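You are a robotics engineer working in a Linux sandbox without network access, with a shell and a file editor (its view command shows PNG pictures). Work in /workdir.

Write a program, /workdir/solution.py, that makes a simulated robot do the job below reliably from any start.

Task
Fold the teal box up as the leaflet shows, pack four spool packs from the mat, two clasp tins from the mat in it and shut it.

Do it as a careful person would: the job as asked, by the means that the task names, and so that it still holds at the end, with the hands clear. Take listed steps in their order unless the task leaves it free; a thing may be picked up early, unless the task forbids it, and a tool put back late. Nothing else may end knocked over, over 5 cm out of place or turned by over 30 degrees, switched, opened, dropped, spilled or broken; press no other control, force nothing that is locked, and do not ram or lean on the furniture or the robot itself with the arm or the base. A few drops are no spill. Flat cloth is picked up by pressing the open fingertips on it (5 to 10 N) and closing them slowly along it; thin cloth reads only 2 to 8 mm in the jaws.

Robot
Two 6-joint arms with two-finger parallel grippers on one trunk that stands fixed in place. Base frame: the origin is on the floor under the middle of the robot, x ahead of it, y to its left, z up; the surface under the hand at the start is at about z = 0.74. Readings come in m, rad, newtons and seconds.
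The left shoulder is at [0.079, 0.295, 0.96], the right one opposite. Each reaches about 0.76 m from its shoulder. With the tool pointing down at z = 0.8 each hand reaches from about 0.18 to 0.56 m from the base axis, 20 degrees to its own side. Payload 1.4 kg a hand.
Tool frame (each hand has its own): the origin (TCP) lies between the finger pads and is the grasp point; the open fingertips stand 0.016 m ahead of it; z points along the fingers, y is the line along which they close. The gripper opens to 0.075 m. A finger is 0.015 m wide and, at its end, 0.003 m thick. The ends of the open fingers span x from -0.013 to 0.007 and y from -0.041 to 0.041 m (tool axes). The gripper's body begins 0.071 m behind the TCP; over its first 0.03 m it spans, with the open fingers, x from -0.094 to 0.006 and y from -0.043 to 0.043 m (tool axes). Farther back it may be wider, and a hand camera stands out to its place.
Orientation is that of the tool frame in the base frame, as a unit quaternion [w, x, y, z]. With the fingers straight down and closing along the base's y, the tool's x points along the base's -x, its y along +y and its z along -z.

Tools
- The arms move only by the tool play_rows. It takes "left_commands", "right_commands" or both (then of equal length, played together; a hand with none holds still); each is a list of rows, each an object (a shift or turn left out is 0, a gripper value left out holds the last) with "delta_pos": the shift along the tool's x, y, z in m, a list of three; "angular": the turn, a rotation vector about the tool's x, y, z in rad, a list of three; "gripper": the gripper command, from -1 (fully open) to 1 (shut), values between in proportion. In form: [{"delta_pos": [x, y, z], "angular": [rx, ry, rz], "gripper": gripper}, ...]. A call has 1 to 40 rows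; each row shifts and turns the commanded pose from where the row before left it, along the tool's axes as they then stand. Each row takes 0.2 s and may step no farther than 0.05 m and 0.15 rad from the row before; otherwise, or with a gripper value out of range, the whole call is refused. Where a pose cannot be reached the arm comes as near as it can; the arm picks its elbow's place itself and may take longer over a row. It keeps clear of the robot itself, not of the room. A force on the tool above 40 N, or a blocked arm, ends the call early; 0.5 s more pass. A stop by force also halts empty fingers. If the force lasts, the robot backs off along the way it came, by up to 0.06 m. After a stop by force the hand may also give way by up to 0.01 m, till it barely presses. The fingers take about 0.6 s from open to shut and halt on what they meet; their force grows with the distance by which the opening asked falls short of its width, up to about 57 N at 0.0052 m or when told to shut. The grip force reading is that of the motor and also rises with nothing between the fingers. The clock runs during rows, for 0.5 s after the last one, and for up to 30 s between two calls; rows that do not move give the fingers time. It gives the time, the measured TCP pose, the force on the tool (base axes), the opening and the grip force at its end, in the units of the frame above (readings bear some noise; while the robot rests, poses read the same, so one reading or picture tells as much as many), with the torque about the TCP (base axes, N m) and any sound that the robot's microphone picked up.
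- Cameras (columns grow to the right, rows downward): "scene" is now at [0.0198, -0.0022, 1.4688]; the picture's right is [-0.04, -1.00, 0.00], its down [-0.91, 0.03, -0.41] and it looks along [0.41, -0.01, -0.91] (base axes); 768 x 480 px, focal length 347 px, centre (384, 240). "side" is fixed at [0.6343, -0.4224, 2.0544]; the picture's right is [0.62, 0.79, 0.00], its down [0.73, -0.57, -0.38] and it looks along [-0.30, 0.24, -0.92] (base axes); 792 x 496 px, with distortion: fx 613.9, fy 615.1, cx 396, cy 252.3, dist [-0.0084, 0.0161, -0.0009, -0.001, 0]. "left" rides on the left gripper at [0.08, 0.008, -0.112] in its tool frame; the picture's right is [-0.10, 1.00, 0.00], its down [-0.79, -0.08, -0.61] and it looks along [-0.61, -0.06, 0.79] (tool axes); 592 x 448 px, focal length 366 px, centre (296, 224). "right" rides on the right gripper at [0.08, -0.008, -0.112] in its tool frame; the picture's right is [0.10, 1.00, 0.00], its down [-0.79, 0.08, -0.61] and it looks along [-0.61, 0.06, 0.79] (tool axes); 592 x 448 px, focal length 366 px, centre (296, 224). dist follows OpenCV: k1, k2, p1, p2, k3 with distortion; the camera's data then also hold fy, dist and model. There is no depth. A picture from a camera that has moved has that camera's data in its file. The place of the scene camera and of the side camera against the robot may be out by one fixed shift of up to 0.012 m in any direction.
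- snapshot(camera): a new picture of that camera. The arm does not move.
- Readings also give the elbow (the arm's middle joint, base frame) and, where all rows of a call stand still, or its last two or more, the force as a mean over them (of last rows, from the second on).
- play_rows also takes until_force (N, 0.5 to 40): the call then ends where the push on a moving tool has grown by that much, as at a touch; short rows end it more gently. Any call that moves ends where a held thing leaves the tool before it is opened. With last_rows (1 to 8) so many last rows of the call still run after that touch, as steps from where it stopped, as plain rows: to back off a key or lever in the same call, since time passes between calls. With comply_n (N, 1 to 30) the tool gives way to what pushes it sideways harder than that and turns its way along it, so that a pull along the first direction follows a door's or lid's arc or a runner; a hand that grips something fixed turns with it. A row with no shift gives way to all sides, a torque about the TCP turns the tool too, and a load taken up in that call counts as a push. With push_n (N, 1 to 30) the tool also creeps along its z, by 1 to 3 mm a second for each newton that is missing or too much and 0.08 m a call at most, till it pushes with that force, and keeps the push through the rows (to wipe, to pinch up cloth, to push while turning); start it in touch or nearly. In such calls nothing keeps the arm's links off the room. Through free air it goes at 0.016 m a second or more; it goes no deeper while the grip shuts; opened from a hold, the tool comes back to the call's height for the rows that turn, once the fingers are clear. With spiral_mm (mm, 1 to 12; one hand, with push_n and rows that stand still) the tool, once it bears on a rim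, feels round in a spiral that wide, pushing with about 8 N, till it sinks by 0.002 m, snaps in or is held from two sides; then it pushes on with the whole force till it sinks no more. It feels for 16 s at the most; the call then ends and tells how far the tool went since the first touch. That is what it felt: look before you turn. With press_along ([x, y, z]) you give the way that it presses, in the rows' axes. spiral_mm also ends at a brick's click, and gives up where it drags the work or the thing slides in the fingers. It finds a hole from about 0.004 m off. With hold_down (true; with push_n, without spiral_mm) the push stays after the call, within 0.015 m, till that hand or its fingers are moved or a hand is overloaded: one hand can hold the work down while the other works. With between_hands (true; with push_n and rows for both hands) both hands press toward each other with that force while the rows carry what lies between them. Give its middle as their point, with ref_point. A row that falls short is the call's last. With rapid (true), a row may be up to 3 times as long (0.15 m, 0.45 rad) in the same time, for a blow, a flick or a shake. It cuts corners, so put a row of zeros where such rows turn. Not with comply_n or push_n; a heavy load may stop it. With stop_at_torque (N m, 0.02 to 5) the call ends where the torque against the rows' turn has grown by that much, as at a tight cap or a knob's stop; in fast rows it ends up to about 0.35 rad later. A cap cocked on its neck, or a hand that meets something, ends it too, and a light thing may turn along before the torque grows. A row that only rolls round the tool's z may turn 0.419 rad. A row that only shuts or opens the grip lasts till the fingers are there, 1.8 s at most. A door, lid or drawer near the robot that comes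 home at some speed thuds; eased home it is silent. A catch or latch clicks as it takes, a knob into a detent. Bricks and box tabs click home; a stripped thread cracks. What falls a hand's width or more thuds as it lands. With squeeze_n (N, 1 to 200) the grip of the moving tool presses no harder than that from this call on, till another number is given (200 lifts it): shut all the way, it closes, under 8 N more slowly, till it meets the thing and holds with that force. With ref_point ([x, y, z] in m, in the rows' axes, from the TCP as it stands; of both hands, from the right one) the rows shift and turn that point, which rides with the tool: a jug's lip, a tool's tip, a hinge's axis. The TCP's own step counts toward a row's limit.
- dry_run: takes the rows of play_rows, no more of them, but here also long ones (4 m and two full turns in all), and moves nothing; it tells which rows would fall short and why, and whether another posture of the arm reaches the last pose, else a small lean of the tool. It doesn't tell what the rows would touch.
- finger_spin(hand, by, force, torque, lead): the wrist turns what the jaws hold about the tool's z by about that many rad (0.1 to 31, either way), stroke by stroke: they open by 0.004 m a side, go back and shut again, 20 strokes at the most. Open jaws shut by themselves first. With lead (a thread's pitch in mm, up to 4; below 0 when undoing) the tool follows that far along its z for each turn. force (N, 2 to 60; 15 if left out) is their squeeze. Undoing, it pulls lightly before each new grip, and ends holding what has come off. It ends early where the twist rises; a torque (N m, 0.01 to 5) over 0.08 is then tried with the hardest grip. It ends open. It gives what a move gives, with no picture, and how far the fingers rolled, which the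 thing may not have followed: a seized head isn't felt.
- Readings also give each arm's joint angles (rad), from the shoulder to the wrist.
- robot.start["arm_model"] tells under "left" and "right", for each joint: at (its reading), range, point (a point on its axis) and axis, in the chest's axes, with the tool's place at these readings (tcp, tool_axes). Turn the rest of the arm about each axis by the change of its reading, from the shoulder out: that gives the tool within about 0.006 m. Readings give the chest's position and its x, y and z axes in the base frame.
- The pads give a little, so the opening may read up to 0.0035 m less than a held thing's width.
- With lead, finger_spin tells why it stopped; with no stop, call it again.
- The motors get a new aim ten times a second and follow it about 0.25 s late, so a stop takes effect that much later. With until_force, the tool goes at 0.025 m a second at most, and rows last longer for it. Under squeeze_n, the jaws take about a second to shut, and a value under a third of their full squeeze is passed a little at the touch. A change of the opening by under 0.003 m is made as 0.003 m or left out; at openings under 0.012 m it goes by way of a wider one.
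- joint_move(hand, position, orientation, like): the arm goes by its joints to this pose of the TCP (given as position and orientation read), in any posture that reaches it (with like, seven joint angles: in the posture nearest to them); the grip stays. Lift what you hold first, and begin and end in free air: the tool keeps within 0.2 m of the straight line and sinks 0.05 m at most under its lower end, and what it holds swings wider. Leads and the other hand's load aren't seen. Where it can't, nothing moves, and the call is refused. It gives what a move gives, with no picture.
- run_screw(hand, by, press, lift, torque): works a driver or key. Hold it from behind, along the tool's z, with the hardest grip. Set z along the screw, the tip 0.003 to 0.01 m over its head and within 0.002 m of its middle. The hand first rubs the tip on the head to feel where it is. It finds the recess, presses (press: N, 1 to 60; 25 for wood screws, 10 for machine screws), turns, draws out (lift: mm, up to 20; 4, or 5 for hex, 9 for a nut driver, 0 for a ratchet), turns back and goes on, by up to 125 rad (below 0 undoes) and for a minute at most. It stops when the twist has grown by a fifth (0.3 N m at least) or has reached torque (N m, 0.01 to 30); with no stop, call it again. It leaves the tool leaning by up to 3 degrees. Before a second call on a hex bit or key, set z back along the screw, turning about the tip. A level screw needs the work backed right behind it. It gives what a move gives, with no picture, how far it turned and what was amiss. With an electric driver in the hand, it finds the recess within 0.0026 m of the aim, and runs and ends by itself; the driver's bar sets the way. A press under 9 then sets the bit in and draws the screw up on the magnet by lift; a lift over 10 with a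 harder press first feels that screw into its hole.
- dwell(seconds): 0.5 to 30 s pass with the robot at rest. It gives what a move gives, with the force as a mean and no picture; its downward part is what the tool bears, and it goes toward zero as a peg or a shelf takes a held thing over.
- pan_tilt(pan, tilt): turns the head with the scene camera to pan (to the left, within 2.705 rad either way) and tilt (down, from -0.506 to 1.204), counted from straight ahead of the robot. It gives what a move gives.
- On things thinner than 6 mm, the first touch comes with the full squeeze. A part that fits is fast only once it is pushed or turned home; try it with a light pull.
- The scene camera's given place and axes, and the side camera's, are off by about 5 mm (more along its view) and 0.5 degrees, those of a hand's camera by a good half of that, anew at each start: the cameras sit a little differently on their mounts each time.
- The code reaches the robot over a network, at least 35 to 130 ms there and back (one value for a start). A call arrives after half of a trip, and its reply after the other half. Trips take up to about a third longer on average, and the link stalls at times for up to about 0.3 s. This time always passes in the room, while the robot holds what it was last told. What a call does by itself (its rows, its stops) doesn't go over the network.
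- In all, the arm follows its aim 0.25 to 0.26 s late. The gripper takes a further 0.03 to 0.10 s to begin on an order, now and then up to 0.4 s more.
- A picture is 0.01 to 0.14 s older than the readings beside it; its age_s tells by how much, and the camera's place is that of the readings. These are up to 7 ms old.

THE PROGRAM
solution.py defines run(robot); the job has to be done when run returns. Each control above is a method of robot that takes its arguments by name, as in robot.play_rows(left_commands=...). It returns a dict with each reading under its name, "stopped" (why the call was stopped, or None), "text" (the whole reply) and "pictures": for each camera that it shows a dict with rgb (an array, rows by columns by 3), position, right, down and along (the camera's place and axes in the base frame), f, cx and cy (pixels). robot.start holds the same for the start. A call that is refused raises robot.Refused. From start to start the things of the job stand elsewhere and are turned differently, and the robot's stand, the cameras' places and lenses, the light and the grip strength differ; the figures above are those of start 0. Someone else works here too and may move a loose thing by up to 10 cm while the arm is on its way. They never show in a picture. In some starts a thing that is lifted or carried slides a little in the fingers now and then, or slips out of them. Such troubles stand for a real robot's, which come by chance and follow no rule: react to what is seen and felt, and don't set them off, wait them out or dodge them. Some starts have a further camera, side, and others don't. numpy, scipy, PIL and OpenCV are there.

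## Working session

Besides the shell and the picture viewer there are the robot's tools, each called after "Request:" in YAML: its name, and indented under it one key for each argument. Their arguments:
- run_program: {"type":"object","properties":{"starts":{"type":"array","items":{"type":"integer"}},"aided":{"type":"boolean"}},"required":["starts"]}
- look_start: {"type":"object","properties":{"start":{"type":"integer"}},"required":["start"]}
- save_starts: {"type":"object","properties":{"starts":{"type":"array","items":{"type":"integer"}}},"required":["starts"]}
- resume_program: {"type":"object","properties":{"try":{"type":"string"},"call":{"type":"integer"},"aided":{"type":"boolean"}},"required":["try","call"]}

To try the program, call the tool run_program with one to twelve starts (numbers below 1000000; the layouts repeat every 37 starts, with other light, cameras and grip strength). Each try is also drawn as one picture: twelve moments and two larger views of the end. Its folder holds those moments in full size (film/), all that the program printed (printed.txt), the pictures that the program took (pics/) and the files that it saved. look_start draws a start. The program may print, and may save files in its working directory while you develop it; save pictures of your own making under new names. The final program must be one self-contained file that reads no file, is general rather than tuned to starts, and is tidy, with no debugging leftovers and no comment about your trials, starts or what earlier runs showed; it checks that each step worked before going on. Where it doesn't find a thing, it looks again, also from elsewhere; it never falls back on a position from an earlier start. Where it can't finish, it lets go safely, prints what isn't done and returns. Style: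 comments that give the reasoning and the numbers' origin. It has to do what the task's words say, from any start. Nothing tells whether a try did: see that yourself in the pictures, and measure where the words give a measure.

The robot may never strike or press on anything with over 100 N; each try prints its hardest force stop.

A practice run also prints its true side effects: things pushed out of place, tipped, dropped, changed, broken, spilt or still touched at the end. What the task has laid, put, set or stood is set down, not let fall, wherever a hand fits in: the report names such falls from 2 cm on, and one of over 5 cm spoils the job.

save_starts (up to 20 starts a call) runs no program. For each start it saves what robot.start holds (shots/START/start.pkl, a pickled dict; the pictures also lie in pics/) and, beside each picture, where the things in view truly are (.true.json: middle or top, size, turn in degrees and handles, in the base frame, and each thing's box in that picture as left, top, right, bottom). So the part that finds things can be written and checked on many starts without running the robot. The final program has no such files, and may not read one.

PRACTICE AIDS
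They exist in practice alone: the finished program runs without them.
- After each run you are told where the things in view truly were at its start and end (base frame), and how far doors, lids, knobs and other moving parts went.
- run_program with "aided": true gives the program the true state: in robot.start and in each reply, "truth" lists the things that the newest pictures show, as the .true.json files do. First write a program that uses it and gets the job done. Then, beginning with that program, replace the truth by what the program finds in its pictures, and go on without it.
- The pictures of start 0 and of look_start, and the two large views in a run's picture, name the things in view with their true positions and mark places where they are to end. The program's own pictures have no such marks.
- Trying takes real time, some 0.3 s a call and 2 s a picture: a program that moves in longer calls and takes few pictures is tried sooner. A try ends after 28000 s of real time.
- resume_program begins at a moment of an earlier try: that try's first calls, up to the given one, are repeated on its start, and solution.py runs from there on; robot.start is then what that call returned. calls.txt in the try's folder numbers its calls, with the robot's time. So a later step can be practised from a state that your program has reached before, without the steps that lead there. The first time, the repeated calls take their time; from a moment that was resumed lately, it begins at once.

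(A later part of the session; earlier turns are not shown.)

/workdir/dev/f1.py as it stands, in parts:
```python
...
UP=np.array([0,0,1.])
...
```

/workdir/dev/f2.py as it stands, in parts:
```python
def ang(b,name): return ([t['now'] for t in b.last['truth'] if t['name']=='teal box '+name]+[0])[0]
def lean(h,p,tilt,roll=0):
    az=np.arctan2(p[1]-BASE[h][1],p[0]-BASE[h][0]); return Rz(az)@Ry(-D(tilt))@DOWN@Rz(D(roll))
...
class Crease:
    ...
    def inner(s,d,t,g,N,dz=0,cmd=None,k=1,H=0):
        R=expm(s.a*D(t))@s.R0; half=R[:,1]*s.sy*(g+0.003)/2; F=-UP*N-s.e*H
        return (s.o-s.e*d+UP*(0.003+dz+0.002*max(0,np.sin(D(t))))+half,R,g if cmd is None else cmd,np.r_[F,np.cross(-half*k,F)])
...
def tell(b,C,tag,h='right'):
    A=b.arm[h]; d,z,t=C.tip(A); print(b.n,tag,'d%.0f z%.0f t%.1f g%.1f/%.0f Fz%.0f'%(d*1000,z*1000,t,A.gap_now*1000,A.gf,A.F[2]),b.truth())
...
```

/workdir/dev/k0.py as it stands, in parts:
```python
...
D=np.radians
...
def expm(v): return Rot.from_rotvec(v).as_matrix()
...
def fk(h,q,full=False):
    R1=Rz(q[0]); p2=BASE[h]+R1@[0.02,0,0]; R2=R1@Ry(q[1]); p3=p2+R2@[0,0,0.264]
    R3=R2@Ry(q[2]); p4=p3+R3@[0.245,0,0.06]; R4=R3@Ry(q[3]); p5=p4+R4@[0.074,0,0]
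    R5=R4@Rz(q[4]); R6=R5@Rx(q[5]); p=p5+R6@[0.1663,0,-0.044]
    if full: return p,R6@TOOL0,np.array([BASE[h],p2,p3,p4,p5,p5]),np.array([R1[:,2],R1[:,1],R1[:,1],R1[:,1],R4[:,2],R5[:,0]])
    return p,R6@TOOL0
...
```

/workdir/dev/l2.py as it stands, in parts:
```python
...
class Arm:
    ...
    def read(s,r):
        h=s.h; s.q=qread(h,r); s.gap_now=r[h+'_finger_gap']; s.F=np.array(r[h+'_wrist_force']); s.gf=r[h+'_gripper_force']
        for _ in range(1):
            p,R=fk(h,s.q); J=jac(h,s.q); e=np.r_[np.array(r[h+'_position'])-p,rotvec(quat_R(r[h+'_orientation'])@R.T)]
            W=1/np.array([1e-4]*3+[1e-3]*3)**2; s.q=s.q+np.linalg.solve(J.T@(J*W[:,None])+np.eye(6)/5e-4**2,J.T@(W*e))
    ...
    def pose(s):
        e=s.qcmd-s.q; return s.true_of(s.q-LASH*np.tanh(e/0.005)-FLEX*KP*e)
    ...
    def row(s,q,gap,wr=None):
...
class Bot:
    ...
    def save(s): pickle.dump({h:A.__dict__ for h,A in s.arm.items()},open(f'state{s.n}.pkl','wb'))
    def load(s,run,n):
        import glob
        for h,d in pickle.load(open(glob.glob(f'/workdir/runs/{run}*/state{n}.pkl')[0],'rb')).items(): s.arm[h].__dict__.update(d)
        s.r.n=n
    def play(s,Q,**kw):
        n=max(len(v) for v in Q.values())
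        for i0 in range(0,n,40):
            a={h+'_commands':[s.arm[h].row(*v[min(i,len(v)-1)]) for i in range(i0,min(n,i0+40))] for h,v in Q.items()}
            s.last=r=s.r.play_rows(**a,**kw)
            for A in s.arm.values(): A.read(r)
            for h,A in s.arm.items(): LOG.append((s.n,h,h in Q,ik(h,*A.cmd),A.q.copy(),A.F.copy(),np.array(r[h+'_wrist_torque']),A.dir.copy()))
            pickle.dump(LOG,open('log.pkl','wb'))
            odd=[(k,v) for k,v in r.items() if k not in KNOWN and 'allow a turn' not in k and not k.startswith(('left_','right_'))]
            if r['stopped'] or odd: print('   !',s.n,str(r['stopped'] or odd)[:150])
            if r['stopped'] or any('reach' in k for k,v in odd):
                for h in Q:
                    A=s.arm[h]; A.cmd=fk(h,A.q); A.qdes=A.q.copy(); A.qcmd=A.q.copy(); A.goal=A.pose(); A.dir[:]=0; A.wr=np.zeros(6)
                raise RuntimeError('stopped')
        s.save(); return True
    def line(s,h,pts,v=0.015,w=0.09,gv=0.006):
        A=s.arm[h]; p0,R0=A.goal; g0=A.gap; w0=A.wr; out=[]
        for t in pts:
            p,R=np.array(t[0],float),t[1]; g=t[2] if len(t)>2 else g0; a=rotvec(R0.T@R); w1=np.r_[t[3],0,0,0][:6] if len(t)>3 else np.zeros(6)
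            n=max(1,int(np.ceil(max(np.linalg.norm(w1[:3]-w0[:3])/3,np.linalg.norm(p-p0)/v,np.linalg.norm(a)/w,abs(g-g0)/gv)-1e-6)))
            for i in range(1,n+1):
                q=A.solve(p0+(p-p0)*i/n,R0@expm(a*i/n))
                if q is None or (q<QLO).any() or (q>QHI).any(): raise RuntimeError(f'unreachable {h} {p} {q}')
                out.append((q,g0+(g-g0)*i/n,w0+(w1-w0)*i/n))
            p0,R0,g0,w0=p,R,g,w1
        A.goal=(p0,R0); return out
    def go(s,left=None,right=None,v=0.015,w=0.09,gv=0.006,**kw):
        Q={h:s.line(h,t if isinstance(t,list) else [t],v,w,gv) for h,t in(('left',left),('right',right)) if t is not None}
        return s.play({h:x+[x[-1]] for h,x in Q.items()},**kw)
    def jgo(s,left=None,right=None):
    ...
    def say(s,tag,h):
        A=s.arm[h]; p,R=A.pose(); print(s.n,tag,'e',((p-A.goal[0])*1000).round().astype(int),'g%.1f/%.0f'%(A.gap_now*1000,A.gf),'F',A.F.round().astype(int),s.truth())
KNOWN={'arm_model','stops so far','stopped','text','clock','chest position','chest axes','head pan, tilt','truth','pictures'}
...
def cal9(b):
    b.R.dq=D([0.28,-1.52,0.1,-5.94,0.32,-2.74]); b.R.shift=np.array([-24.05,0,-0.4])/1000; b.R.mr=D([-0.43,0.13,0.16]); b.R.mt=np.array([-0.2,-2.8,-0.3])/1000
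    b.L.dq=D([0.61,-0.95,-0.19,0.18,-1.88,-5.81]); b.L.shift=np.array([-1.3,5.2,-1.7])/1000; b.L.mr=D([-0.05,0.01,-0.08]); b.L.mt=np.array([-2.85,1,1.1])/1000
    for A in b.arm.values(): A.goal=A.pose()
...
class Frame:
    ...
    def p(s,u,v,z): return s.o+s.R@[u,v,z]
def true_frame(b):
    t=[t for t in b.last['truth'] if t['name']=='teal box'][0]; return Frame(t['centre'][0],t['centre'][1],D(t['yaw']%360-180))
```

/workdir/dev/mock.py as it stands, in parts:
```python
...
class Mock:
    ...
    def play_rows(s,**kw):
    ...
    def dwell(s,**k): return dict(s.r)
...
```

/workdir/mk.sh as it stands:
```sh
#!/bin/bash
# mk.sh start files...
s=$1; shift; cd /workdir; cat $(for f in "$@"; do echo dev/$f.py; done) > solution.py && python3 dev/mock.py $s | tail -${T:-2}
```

Request:
run_program:
  starts: [9]
  aided: true

```text
start 9: the program crashed; ended at 99 s after 46 calls; force stops 0; side effects: order box is still touched; order box right side is still touched; picture: runs/030_start9/film.png
truly, at the start (base frame, m): teal box middle [0.397, -0.143, 0.741], turned -173.0 degrees; spool pack middle [0.456, 0.171, 0.759], turned -85.0 degrees; teal box inside top [0.397, -0.145, 0.743], turned -173.0 degrees; spool pack middle [0.368, 0.173, 0.759], turned -96.0 degrees; spool pack middle [0.371, 0.267, 0.759], turned -87.0 degrees; spool pack middle [0.459, 0.265, 0.759], turned -93.0 degrees; clasp tin middle [0.544, 0.169, 0.756], turned -91.0 degrees; clasp tin middle [0.547, 0.263, 0.756], turned -91.0 degrees; teal box right front ear middle [0.262, -0.046, 0.741], turned to -0.0 degrees (shut 90.0, open 0.0); teal box wall top middle [0.38, -0.001, 0.741], turned to -0.0 degrees (shut 90.0, open 0.0); teal box front wall middle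 [0.384, -0.03, 0.741], turned to -0.0 degrees (shut 90.0, open 0.0); teal box inner wall middle [0.377, 0.028, 0.741], turned to -0.0 degrees (shut 90.0, open 0.0); teal box right side middle [0.275, -0.157, 0.741], turned to 0.0 degrees (shut 90.0, open 0.0); mat middle [0.457, 0.218, 0.742], turned -91.0 degrees; teal box right back ear middle [0.288, -0.269, 0.741], turned to 0.0 degrees (shut 90.0, open 0.0); teal box left front ear middle [0.506, -0.017, 0.741], turned to -0.0 degrees (shut 90.0, open 0.0)
truly, at the end (base frame, m): teal box middle [0.403, -0.141, 0.741], turned -174.0 degrees; spool pack middle [0.456, 0.171, 0.759], turned -85.0 degrees; teal box inside top [0.403, -0.142, 0.743], turned -174.0 degrees; spool pack middle [0.368, 0.173, 0.759], turned -96.0 degrees; spool pack middle [0.371, 0.267, 0.759], turned -87.0 degrees; spool pack middle [0.459, 0.265, 0.759], turned -93.0 degrees; clasp tin middle [0.544, 0.169, 0.756], turned -91.0 degrees; clasp tin middle [0.547, 0.263, 0.756], turned -91.0 degrees; teal box right side middle [0.292, -0.152, 0.764], turned to 56.7 degrees (shut 90.0, open 0.0); teal box right back ear middle [0.304, -0.264, 0.764], turned to 0.1 degrees (shut 90.0, open 0.0); teal box right front ear middle [0.281, -0.04, 0.764], turned to -0.0 degrees (shut 90.0, open 0.0); teal box back wall middle [0.414, -0.254, 0.742], turned to 0.1 degrees (shut 90.0, open 0.0); teal box front wall middle [0.392, -0.028, 0.742], turned to 0.5 degrees (shut 90.0, open 0.0); teal box wall top middle [0.389, 0.002, 0.742], turned to -0.1 degrees (shut 90.0, open 0.0); teal box right lid wing middle [0.313, -0.376, 0.742], turned to 0.1 degrees (shut 90.0, open 0.0); teal box inner wall middle [0.386, 0.031, 0.742], turned to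 -0.0 degrees (shut 90.0, open 0.0)
truly, parts that move: teal box right front ear turns from 90 (shut) to 0 (open) degrees: -0 at the start, -0 to -0 on the way, -0 at the end; teal box wall top turns from 90 (shut) to 0 (open) degrees: -0 at the start, -0.1 to -0 on the way, -0.1 at the end; teal box front wall turns from 90 (shut) to 0 (open) degrees: -0 at the start, -0 to 0.5 on the way, 0.5 at the end; teal box inner wall turns from 90 (shut) to 0 (open) degrees: -0 at the start, -0 to -0 on the way, -0 at the end; teal box right side turns from 90 (shut) to 0 (open) degrees: 0 at the start, 0 to 65.8 on the way, 56.7 at the end; teal box right back ear turns from 90 (shut) to 0 (open) degrees: 0 at the start, 0 to 0.1 on the way, 0.1 at the end; teal box left front ear turns from 90 (shut) to 0 (open) degrees: -0 at the start, -0 to -0 on the way, -0 at the end; teal box right lid wing turns from 90 (shut) to 0 (open) degrees: 0 at the start, 0 to 0.1 on the way, 0.1 at the end
6 shut d10 z4 t-1.5 g60.5/15 Fz25 [396 -143 7] 
7 t17 d7 z4 t16.5 g42.2/0 Fz18 [395 -143 7] rs=4
9 let go d8 z22 t0.5 g72.6/0 Fz-2 [394 -142 7] rs=4
12 shut d11 z3 t-1.3 g61.6/13 Fz23 [393 -143 7] rs=4
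13 t17 d7 z4 t18.3 g59.0/8 Fz19 [393 -143 7] rs=24
14 t32 d2 z4 t32.4 g47.3/0 Fz14 [395 -142 7] rs=12
16 let go d9 z21 t0.4 g75.0/0 Fz-3 [395 -142 7] rs=12
19 shut d12 z3 t-1.5 g61.6/14 Fz23 [394 -142 7] rs=12
20 t17 d9 z4 t18.3 g58.5/7 Fz18 [394 -142 7] rs=36
21 t32 d3 z5 t32.9 g48.8/11 Fz14 [399 -142 6] rs=44
23 let go d10 z21 t0.4 g75.0/0 Fz-3 [398 -142 6] rs=20
26 shut d13 z4 t-1.2 g60.7/14 Fz22 [396 -142 6] rs=20
27 t17 d10 z4 t17.8 g57.9/7 Fz18 [396 -142 6] rs=44
28 t32 d3 z5 t33.2 g46.9/12 Fz14 [402 -142 6] rs=54
30 let go d11 z23 t0.4 g75.0/0 Fz-3 [401 -142 6] rs=24
33 shut d13 z4 t-1.1 g58.1/12 Fz22 [400 -142 6] rs=25
34 t17 d7 z4 t18.3 g50.4/6 Fz18 [402 -142 6] rs=48
35 t32 d3 z5 t33.0 g44.2/12 Fz14 [404 -141 6] rs=60
37 let go d11 z22 t0.5 g73.9/0 Fz-1 [403 -142 6] rs=27
40 shut d14 z4 t-1.3 g58.7/8 Fz21 [402 -142 6] rs=27
41 t17 d8 z4 t18.5 g49.1/6 Fz18 [404 -142 6] rs=53
42 t32 d3 z5 t33.0 g42.0/10 Fz15 [406 -141 5] rs=66
44 let go d10 z24 t0.4 g74.8/0 Fz-3 [405 -141 6] rs=30
   ! 46 stopped in row 10 (right hand): the held thing left the tool; the commanded pose is now the measured one
Traceback (most recent call last):
  File "solution.py", line 230, in run
    over(b,crease(),f0,30)
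    ~~~~^^^^^^^^^^^^^^^^^^
  File "solution.py", line 213, in over
    for g in(0.03,0.02,0.01,0.0): b.go(right=C.inner(0.003,0,g,12,-0.003),gv=0.005,squeeze_n=30); tell(b,C,'close')
                                  ~~~~^^^^^^^^^^^^^^^^^^^^^^^^^^^^^^^^^^^^^^^^^^^^^^^^^^^^^^^^^^
  File "solution.py", line 128, in go
    return s.play({h:x+[x[-1]] for h,x in Q.items()},**kw)
           ~~~~~~^^^^^^^^^^^^^^^^^^^^^^^^^^^^^^^^^^^^^^^^^
  File "solution.py", line 113, in play
    raise RuntimeError('stopped')
RuntimeError: stopped
```

```bash
cd /workdir && python3 - <<'E'
s=open('dev/l2.py').read()
a=s.index("    def play(s,Q"); e=s.index("    def line(")
s=s[:a]+'''    def play(s,Q,**kw):
        n=max(len(v) for v in Q.values()); i0=0
        while i0<n:
            a={h+'_commands':[s.arm[h].row(*v[min(i,len(v)-1)]) for i in range(i0,min(n,i0+40))] for h,v in Q.items()}
            s.last=r=s.r.play_rows(**a,**kw)
            for A in s.arm.values(): A.read(r)
            odd=[(k,v) for k,v in r.items() if k not in KNOWN and 'allow a turn' not in k and not k.startswith(('left_','right_'))]
            if r['stopped'] or odd: print('   !',s.n,str(r['stopped'] or odd)[:90])
            if r['stopped'] or any('reach' in k for k,v in odd):
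                for h,A in s.arm.items():
                    if h in Q: A.cmd=fk(h,A.q); A.qcmd=A.q.copy()
                if 'held thing' in str(r['stopped']): i0+=int(r['stopped'].split()[3]); continue
                for h in Q:
                    A=s.arm[h]; A.qdes=A.q.copy(); A.goal=A.pose(); A.dir[:]=0; A.wr=np.zeros(6)
                raise RuntimeError('stopped')
            i0+=40
        s.save(); return True
'''+s[e:]
open('dev/l2.py','w').write(s)
E
cat > dev/e18.py <<'E'
def run(robot):
    np.set_printoptions(precision=4,suppress=True,linewidth=200)
    b=Bot(robot); cal9(b); b.load('030',44); A=b.R
    B=true_frame(b); C=Crease(B.p(-0.0965,-0.01,0),-B.u,-B.v,0.053)
    b.jgo(right=C.inner(0.008,0,0.075,0,0.01))
    def face(t,g,N,cmd=None,deep=0.008):
        R=expm(C.a*D(t))@C.R0; return (C.o+UP*0.0015-R[:,2]*deep,R,g if cmd is None else cmd,np.r_[-UP*N,np.cross(R[:,2]*deep,-UP*N)+C.a*0.15*(N>0)])
    b.go(right=[C.inner(0.008,0,0.075,0,0.0),C.inner(0.008,0,0.075,0,-0.005),C.inner(0.008,0,0.075,12,-0.005)],v=0.006)
    for g in(0.03,0.015,0.0): b.go(right=C.inner(0.003,0,g,12,-0.003),gv=0.005,squeeze_n=30); tell(b,C,'close')
    for t,hold in((0,0),(0,20),(15,0),(30,0),(30,20)):
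        b.go(right=face(t,0,8),w=0.06); tell(b,C,'at')
        if hold: b.r.dwell(seconds=hold)
        b.go(right=face(0,0,5),w=0.06); b.go(right=C.inner(0.003,0,0.072,8,-0.003),gv=0.01); tell(b,C,'open')
        b.go(right=C.inner(0.003,0,0,12,-0.003),gv=0.005)
    b.go(right=C.inner(0.003,0,0.072,8,-0.003),gv=0.01); b.go(right=C.inner(0.003,0,0.072,0,0.06)); b.r.dwell(seconds=20); b.go(right=C.inner(0.003,0,0.072,0,0.06)); tell(b,C,'end')
E
./mk.sh 9 k0 l2 f2 e18
```

```text
75 end d-43 z284 t-3.2 g72.0/0 Fz0 [397 -143 7] 
calls 28
```

Request:
resume_program:
  try: "030_start9"
  call: 44
  aided: true

```text
start 9: the program crashed; ended at 99 s after 3 calls; force stops 1, the hardest at 40 N; side effects: order box right side is still touched; picture: runs/031_start9/film.png
truly, at the start (base frame, m): teal box middle [0.397, -0.143, 0.741], turned -173.0 degrees; spool pack middle [0.456, 0.171, 0.759], turned -85.0 degrees; teal box inside top [0.397, -0.145, 0.743], turned -173.0 degrees; spool pack middle [0.368, 0.173, 0.759], turned -96.0 degrees; spool pack middle [0.371, 0.267, 0.759], turned -87.0 degrees; spool pack middle [0.459, 0.265, 0.759], turned -93.0 degrees; clasp tin middle [0.544, 0.169, 0.756], turned -91.0 degrees; clasp tin middle [0.547, 0.263, 0.756], turned -91.0 degrees; teal box right front ear middle [0.262, -0.046, 0.741], turned to -0.0 degrees (shut 90.0, open 0.0); teal box wall top middle [0.38, -0.001, 0.741], turned to -0.0 degrees (shut 90.0, open 0.0); teal box front wall middle [0.384, -0.03, 0.741], turned to -0.0 degrees (shut 90.0, open 0.0); teal box inner wall middle [0.377, 0.028, 0.741], turned to -0.0 degrees (shut 90.0, open 0.0); teal box right side middle [0.275, -0.157, 0.741], turned to 0.0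 degrees (shut 90.0, open 0.0); mat middle [0.457, 0.218, 0.742], turned -91.0 degrees; teal box right back ear middle [0.288, -0.269, 0.741], turned to 0.0 degrees (shut 90.0, open 0.0); teal box left front ear middle [0.506, -0.017, 0.741], turned to -0.0 degrees (shut 90.0, open 0.0)
truly, at the end (base frame, m): teal box middle [0.401, -0.141, 0.741], turned -174.0 degrees; spool pack middle [0.456, 0.171, 0.759], turned -85.0 degrees; teal box inside top [0.401, -0.143, 0.743], turned -174.0 degrees; spool pack middle [0.368, 0.173, 0.759], turned -96.0 degrees; spool pack middle [0.371, 0.267, 0.759], turned -87.0 degrees; spool pack middle [0.459, 0.265, 0.759], turned -93.0 degrees; clasp tin middle [0.544, 0.169, 0.756], turned -91.0 degrees; clasp tin middle [0.547, 0.263, 0.756], turned -91.0 degrees; teal box right side middle [0.29, -0.152, 0.764], turned to 56.7 degrees (shut 90.0, open 0.0); teal box right back ear middle [0.302, -0.264, 0.764], turned to 0.1 degrees (shut 90.0, open 0.0); teal box right front ear middle [0.279, -0.041, 0.764], turned to -0.0 degrees (shut 90.0, open 0.0); teal box back wall middle [0.412, -0.254, 0.742], turned to 0.0 degrees (shut 90.0, open 0.0); teal box front wall middle [0.389, -0.028, 0.742], turned to 0.5 degrees (shut 90.0, open 0.0); teal box wall top middle [0.386, 0.001, 0.742], turned to -0.1 degrees (shut 90.0, open 0.0); teal box right lid wing middle [0.312, -0.376, 0.742], turned to 0.1 degrees (shut 90.0, open 0.0); teal box inner wall middle [0.383, 0.031, 0.742], turned to -0.0 degrees (shut 90.0, open 0.0)
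truly, parts that move: teal box right front ear turns from 90 (shut) to 0 (open) degrees: -0 at the start, -0 to -0 on the way, -0 at the end; teal box wall top turns from 90 (shut) to 0 (open) degrees: -0 at the start, -0.1 to -0 on the way, -0.1 at the end; teal box front wall turns from 90 (shut) to 0 (open) degrees: -0 at the start, -0 to 0.5 on the way, 0.5 at the end; teal box inner wall turns from 90 (shut) to 0 (open) degrees: -0 at the start, -0 to -0 on the way, -0 at the end; teal box right side turns from 90 (shut) to 0 (open) degrees: 0 at the start, 0 to 65.8 on the way, 56.7 at the end; teal box right back ear turns from 90 (shut) to 0 (open) degrees: 0 at the start, 0 to 0.1 on the way, 0.1 at the end; teal box left front ear turns from 90 (shut) to 0 (open) degrees: -0 at the start, -0 to -0 on the way, -0 at the end; teal box right lid wing turns from 90 (shut) to 0 (open) degrees: 0 at the start, 0 to 0.1 on the way, 0.1 at the end
   ! 47 stopped in row 9 (right hand): the force on the tool passed its limit at 40 N (the reading
Traceback (most recent call last):
  File "solution.py", line 228, in run
    for g in(0.03,0.015,0.0): b.go(right=C.inner(0.003,0,g,12,-0.003),gv=0.005,squeeze_n=30); tell(b,C,'close')
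                              ~~~~^^^^^^^^^^^^^^^^^^^^^^^^^^^^^^^^^^^^^^^^^^^^^^^^^^^^^^^^^^
  File "solution.py", line 130, in go
    return s.play({h:x+[x[-1]] for h,x in Q.items()},**kw)
           ~~~~~~^^^^^^^^^^^^^^^^^^^^^^^^^^^^^^^^^^^^^^^^^
  File "solution.py", line 114, in play
    raise RuntimeError('stopped')
RuntimeError: stopped
```

```bash
cd /workdir && ls runs | tail -3 && cat dev/l2.py | sed -n 1,60p && cat dev/f2.py | sed -n 20,60p
```

```text
029_start9
030_start9
031_start9

FRIC=np.array([0.0085,0.022,0.020,0.021,0.020,0.014])
MR={'left':expm([-0.4966,-0.5472,1.6017]),'right':expm([-0.5334,-0.4836,1.4156])}
MT={'left':np.array([0.08,0.0078,-0.1115]),'right':np.array([0.08,-0.0078,-0.1115])}
SAG=np.array([0,0.0015,0.0005,0.009,0.009,0]); LASH=np.array([0.003,0.0005,0,0.001,0.001,0]); FLEX=np.array([0,0,0.001,0.008,0.010,0.010]); UP=np.array([0,0,1.])
KP=np.array([80,80,80,10,10,10.]); TIP=0.016; ZT=0.74
def gtorque(h,q):
    p,R,P,A=fk(h,q,True)
    com=np.array([(P[1]+P[2])/2,(P[2]+P[3])/2,(P[3]+P[4])/2,P[4],P[4]+R[:,2]*0.07]); m=np.array([1.2,0.9,0.45,0.4,0.7])*9.8
    out=np.zeros(6)
    for j in range(6):
        k=max(0,j-1); d=(m[k:,None]*(com[k:]-P[j])).sum(0); out[j]=A[j,1]*d[0]-A[j,0]*d[1]
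    return out
class Arm:
    def __init__(s,h,r):
        s.h=h; s.dq=np.zeros(6); s.shift=np.zeros(3); s.mr=np.zeros(3); s.mt=np.zeros(3); s.dir=np.zeros(6); s.bias=np.zeros(6); s.wr=np.zeros(6)
        s.read(r); s.cmd=(np.array(r[h+'_position']),quat_R(r[h+'_orientation'])); s.qdes=s.q.copy(); s.qcmd=s.q.copy(); s.gap=s.gap_now
        s.goal=s.pose()
    def read(s,r):
        h=s.h; s.q=qread(h,r); s.gap_now=r[h+'_finger_gap']; s.F=np.array(r[h+'_wrist_force']); s.gf=r[h+'_gripper_force']
        for _ in range(1):
            p,R=fk(h,s.q); J=jac(h,s.q); e=np.r_[np.array(r[h+'_position'])-p,rotvec(quat_R(r[h+'_orientation'])@R.T)]
            W=1/np.array([1e-4]*3+[1e-3]*3)**2; s.q=s.q+np.linalg.solve(J.T@(J*W[:,None])+np.eye(6)/5e-4**2,J.T@(W*e))
    def actual(s,q):
        q=q+s.dq+SAG*gtorque(s.h,q); J=jac(s.h,q)
        return q+J.T@np.linalg.solve(J@J.T+np.eye(6)*1e-4,np.r_[s.shift,0,0,0])
    def true_of(s,q,d=0):
        p,R=fk(s.h,s.actual(q)); return p+R[:,2]*TIP,R
    def pose(s):
        e=s.qcmd-s.q; return s.true_of(s.q-LASH*np.tanh(e/0.005)-FLEX*KP*e)
    def solve(s,p,R):
        q=ik(s.h,p-s.shift-R[:,2]*TIP,R)
        if q is None: return None
        q=q-s.dq; q=q-SAG*gtorque(s.h,q)
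        for _ in range(2):
            p1,R1=s.true_of(q); w=rotvec(R@R1.T); q=q+np.linalg.solve(jac(s.h,q+s.dq),np.r_[p-p1-np.cross(w,R[:,2]*TIP),w])
        return q if q[2]>-0.92 and (q>QLO).all() and (q<QHI).all() else None
    def row(s,q,gap,wr=None):
        if wr is not None: s.wr=wr
        push=0
        if s.wr.any():
            qa=s.actual(q); R=fk(s.h,qa)[1]; push=jac(s.h,qa).T@np.r_[s.wr[:3],s.wr[3:]+np.cross(R[:,2]*TIP,s.wr[:3])]*(1/KP+FLEX)
        s.dir=np.clip(s.dir+(q-s.qdes)/0.003,-1,1); s.qdes=q
        s.qcmd=np.clip(q+(FRIC*(1+FLEX*KP)+LASH)*s.dir+s.bias+push,QLO,QHI); p,R=fk(s.h,s.qcmd); p0,R0=s.cmd
        d=R0.T@(p-p0); a=rotvec(R0.T@R); k=min(1,0.0495/(np.linalg.norm(d)+1e-9),0.148/(np.linalg.norm(a)+1e-9))
        d,a=d*k,a*k; s.cmd=(p0+R0@d,R0@expm(a)); s.gap=gap
        return {'delta_pos':d.tolist(),'angular':a.tolist(),'gripper':float(np.clip(1-2*gap/0.075,-1,1))}
LOG=[]
class Count:
    def __init__(s,r): s.__dict__.update(r=r,n=0)
    def __getattr__(s,k):
        def f(**kw): s.n+=1; return getattr(s.r,k)(**kw)
        return f
class Bot:
    def __init__(s,robot):
        s.r=Count(robot); s.last=robot.start; s.arm={h:Arm(h,robot.start) for h in('left','right')}; s.L=s.arm['left']; s.R=s.arm['right']
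    @property
    def n(s): return s.r.n
    def save(s): pickle.dump({h:A.__dict__ for h,A in s.arm.items()},open(f'state{s.n}.pkl','wb'))
    def load(s,run,n):
        s.o,s.e,s.L=np.array(o),np.array(e),L; s.a=np.cross(e,UP); s.R0=tool(-UP,x); s.sy=np.sign(s.R0[:,1]@e)
    def inner(s,d,t,g,N,dz=0,cmd=None,k=1,H=0):
        R=expm(s.a*D(t))@s.R0; half=R[:,1]*s.sy*(g+0.003)/2; F=-UP*N-s.e*H
        return (s.o-s.e*d+UP*(0.003+dz+0.002*max(0,np.sin(D(t))))+half,R,g if cmd is None else cmd,np.r_[F,np.cross(-half*k,F)])
    def tip(s,A):
        p,R=A.pose(); q=p-R[:,1]*s.sy*(A.gap_now+0.003)/2-s.o
        return -q@s.e,q[2],np.degrees(np.arctan2(R[:,2]@s.e,-R[:,2]@UP))
def tell(b,C,tag,h='right'):
    A=b.arm[h]; d,z,t=C.tip(A); print(b.n,tag,'d%.0f z%.0f t%.1f g%.1f/%.0f Fz%.0f'%(d*1000,z*1000,t,A.gap_now*1000,A.gf,A.F[2]),b.truth())
def most(A,C,t1):
    while t1>0 and any(A.solve(*C.inner(d,t1+2,g,0)[:2]) is None for d in(0,0.025) for g in(0,0.06)): t1-=2
    return t1
def stroke(b,C,f0,t1,d=0.015,S=12,N=16,H=2,z=-0.005,t0=-2.5,steps=1):
    A=b.R; t1=most(A,C,t1)
    b.jgo(right=C.inner(d,t0,0.075,0,0.02+C.L*np.sin(D(f0))))
    b.go(right=[C.inner(d,t0,0.075,0,0.005),C.inner(d,t0,0.075,0,z),C.inner(d,t0,0.075,N,z,k=0.6)],v=0.006)
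    g=C.L*np.cos(D(f0))+d-0.003
    b.go(right=[C.inner(d,t0,g,N,z,k=0.8,H=H),C.inner(d,t0,g,N,z,cmd=g-0.016,H=H)],gv=0.004,squeeze_n=S); tell(b,C,'shut')
    for ts in np.array_split(np.linspace(t0,t1,2+int((t1-t0)/5))[1:],steps):
        g=A.gap_now; d,_,ta=C.tip(A)
        b.go(right=[C.inner(d,t,g-(d+0.003)*(1-np.cos(D(t-ta))),N-max(0,t-15)*0.2,z,cmd=max(0,g-0.02),H=H) for t in ts],w=0.09,gv=1); tell(b,C,'t%.0f'%ts[-1])
    g=A.gap_now; d,z,t=C.tip(A); A.gap=g
    b.go(right=C.inner(d,t,min(0.075,g+0.03),6),gv=0.015,squeeze_n=200); b.go(right=C.inner(0.012,0,0.075,0,0.02)); tell(b,C,'let go')
def over(b,C,f0,t1,N=8,deep=0.012):
    A=b.R
    def face(t,g,N,cmd=None):
        R=expm(C.a*D(t))@C.R0; return (C.o+UP*0.0015-R[:,2]*deep,R,g if cmd is None else cmd,np.r_[-UP*N,np.cross(R[:,2]*deep,-UP*N)+C.a*0.15*(N>0)])
    b.go(right=[C.inner(0.008,0,0.075,0,0.0),C.inner(0.008,0,0.075,0,-0.005),C.inner(0.008,0,0.075,12,-0.005)],v=0.006)
    for g in(0.03,0.02,0.01,0.0): b.go(right=C.inner(0.003,0,g,12,-0.003),gv=0.005,squeeze_n=30); tell(b,C,'close')
    for t in (15,25,most(A,C,t1)):
        b.go(right=face(t,0,N),w=0.06); tell(b,C,'over')
    b.go(right=face(0,0,0),w=0.06); tell(b,C,'back')
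    b.go(right=face(0,0.05,0),squeeze_n=200,gv=0.02); p,R=A.goal; b.go(right=(p+UP*0.06,R)); tell(b,C,'let go')
```

View /workdir/runs/031_start9/film.png

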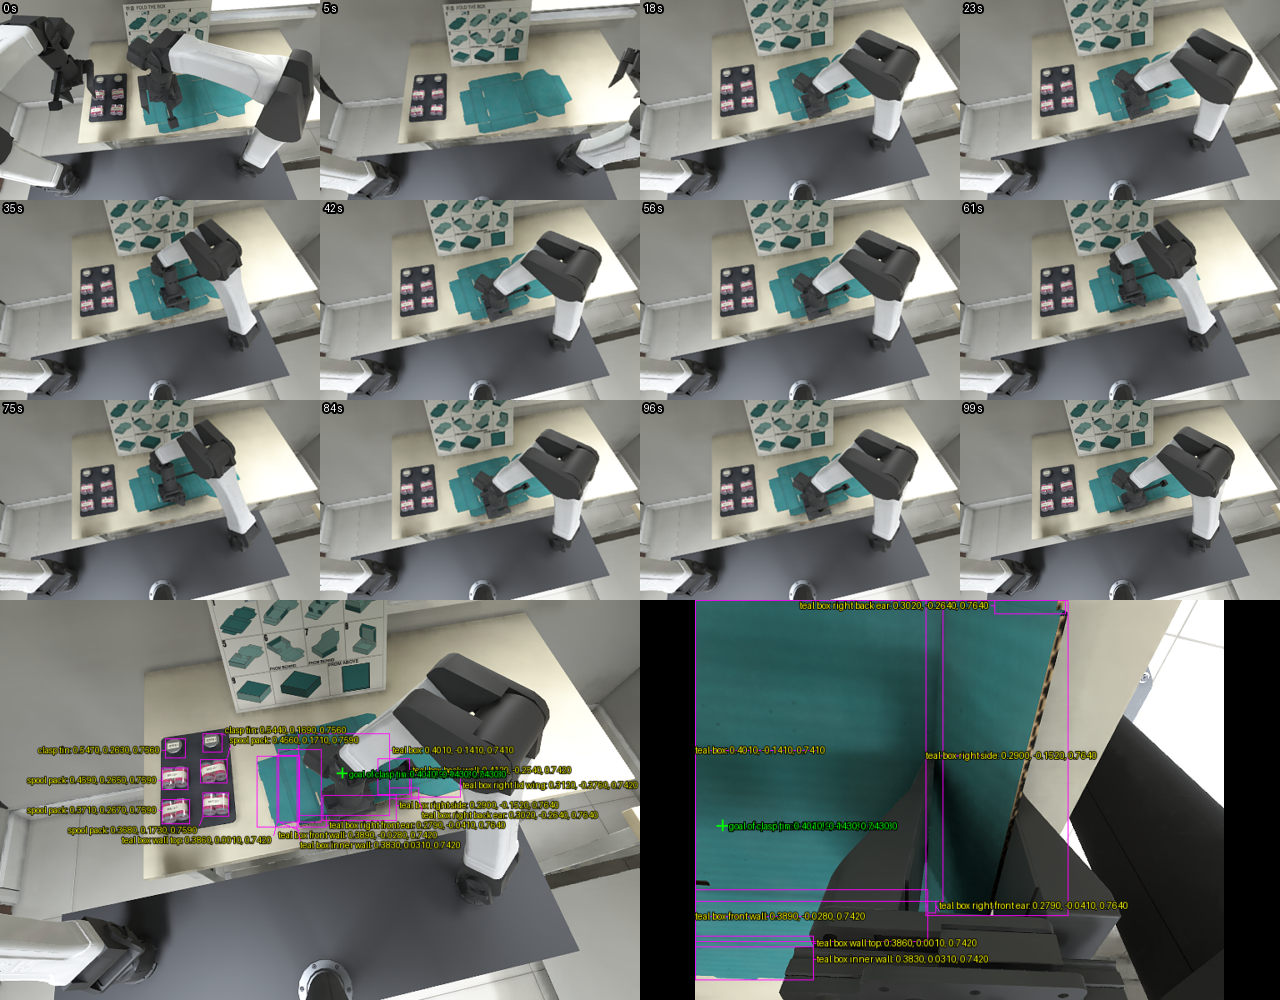

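```bash
cd /workdir && cat > dev/e18.py <<'E'
def run(robot):
    np.set_printoptions(precision=4,suppress=True,linewidth=200)
    b=Bot(robot); cal9(b); A=b.R
    if type(robot).__name__!='Mock': b.load('030',44)
    B=true_frame(b); C=Crease(B.p(-0.0965,-0.03,0),-B.u,-B.v,0.053)
    def P(th,r,f=0,t=-18):
        a=D(th); n=-C.e*np.sin(a)+UP*np.cos(a); R=expm(C.a*D(t))@C.R0
        return (C.o+UP*0.0015+(C.e*np.cos(a)+UP*np.sin(a))*r-n*0.005,R,0,n*f)
    p,R=A.goal; b.go(right=(p+UP*0.04,R)); home=(C.o+C.e*0.062+UP*0.07,P(0,0)[1],0); b.jgo(right=home)
    pin=B.p(0.06,0.05,0); Rl=lean('left',pin,32)
    b.jgo(left=(pin+UP*0.05,Rl,0)); b.go(left=[(pin-UP*0.002,Rl),(pin-UP*0.002,Rl,0,[0,0,-16])],v=0.006); b.say('pin','left')
    for top,hold in((90,0),(90,25),(120,0),(150,0),(176,0),(176,25)):
        f0=max(30,ang(b,'right side')); e=C.o+C.e*(0.053*np.cos(D(f0))+0.016)
        b.go(right=[(e+UP*0.07,home[1],0),(e+UP*max(0.008,0.053*np.sin(D(f0))-0.025),home[1],0)])
        b.go(right=[P(th,0.036,3*min(1,(th-f0)/20),-18+max(0,th-100)*0.25) for th in np.linspace(f0,top,8)[1:]],v=0.008); b.say(f'at {top}','right')
        if hold: b.r.dwell(seconds=hold)
        b.go(right=[P(th,0.036,0) for th in np.linspace(top,top*0.4,5)[1:]]+[(e+UP*0.04+C.e*0.01,home[1],0),home],v=0.01); b.say('off','right')
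    b.r.dwell(seconds=25); b.go(right=home); b.say('later','right')
E
./mk.sh 9 k0 l2 f2 e18
```

```text
Traceback (most recent call last):
  File "/workdir/dev/mock.py", line 29, in <module>
    m=Mock(int(sys.argv[1])); runpy.run_path('/workdir/solution.py')['run'](m); print('calls',m.n)
                              ~~~~~~~~~~~~~~~~~~~~~~~~~~~~~~~~~~~~~~~~~~~~~^^^
  File "/workdir/solution.py", line 228, in run
    p,R=A.goal; b.go(right=(p+UP*0.04,R)); home=(C.o+C.e*0.062+UP*0.07,P(0,0)[1],0); b.jgo(right=home)
                ~~~~^^^^^^^^^^^^^^^^^^^^^
  File "/workdir/solution.py", line 129, in go
    Q={h:s.line(h,t if isinstance(t,list) else [t],v,w,gv) for h,t in(('left',left),('right',right)) if t is not None}
         ~~~~~~^^^^^^^^^^^^^^^^^^^^^^^^^^^^^^^^^^^^^^^^^^^
  File "/workdir/solution.py", line 124, in line
    if q is None or (q<QLO).any() or (q>QHI).any(): raise RuntimeError(f'unreachable {h} {p} {q}')
                                                    ^^^^^^^^^^^^^^^^^^^^^^^^^^^^^^^^^^^^^^^^^^^^^^
RuntimeError: unreachable right [ 0.2535 -0.0235  0.9995] None
```

```bash
cd /workdir && ls && ls dev && cat mk.sh && cat dev/e18.py
```

```text
dev
mk.sh
pics
runs
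shots
solution.py
start0
view
base0.py
e1.py
e10.py
e11.py
e12.py
e13.py
e14.py
e15.py
e16.py
e17.py
e18.py
e2.py
e3.py
e4.py
e5.py
e6.py
e7.py
e8.py
e9.py
f1.py
f2.py
geo.py
k0.py
kin.py
l1.py
l2.py
m0.py
mock.py
mon.py
rect.py
summ.py
t0.py
t1.py
t10.py
t11.py
t12.py
t13.py
t2.py
t3.py
t4.py
t5.py
t6.py
t7.py
t8.py
t9.py
#!/bin/bash
# mk.sh start files...
s=$1; shift; cd /workdir; cat $(for f in "$@"; do echo dev/$f.py; done) > solution.py && python3 dev/mock.py $s | tail -${T:-2}
def run(robot):
    np.set_printoptions(precision=4,suppress=True,linewidth=200)
    b=Bot(robot); cal9(b); A=b.R
    if type(robot).__name__!='Mock': b.load('030',44)
    B=true_frame(b); C=Crease(B.p(-0.0965,-0.03,0),-B.u,-B.v,0.053)
    def P(th,r,f=0,t=-18):
        a=D(th); n=-C.e*np.sin(a)+UP*np.cos(a); R=expm(C.a*D(t))@C.R0
        return (C.o+UP*0.0015+(C.e*np.cos(a)+UP*np.sin(a))*r-n*0.005,R,0,n*f)
    p,R=A.goal; b.go(right=(p+UP*0.04,R)); home=(C.o+C.e*0.062+UP*0.07,P(0,0)[1],0); b.jgo(right=home)
    pin=B.p(0.06,0.05,0); Rl=lean('left',pin,32)
    b.jgo(left=(pin+UP*0.05,Rl,0)); b.go(left=[(pin-UP*0.002,Rl),(pin-UP*0.002,Rl,0,[0,0,-16])],v=0.006); b.say('pin','left')
    for top,hold in((90,0),(90,25),(120,0),(150,0),(176,0),(176,25)):
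        f0=max(30,ang(b,'right side')); e=C.o+C.e*(0.053*np.cos(D(f0))+0.016)
        b.go(right=[(e+UP*0.07,home[1],0),(e+UP*max(0.008,0.053*np.sin(D(f0))-0.025),home[1],0)])
        b.go(right=[P(th,0.036,3*min(1,(th-f0)/20),-18+max(0,th-100)*0.25) for th in np.linspace(f0,top,8)[1:]],v=0.008); b.say(f'at {top}','right')
        if hold: b.r.dwell(seconds=hold)
        b.go(right=[P(th,0.036,0) for th in np.linspace(top,top*0.4,5)[1:]]+[(e+UP*0.04+C.e*0.01,home[1],0),home],v=0.01); b.say('off','right')
    b.r.dwell(seconds=25); b.go(right=home); b.say('later','right')
```

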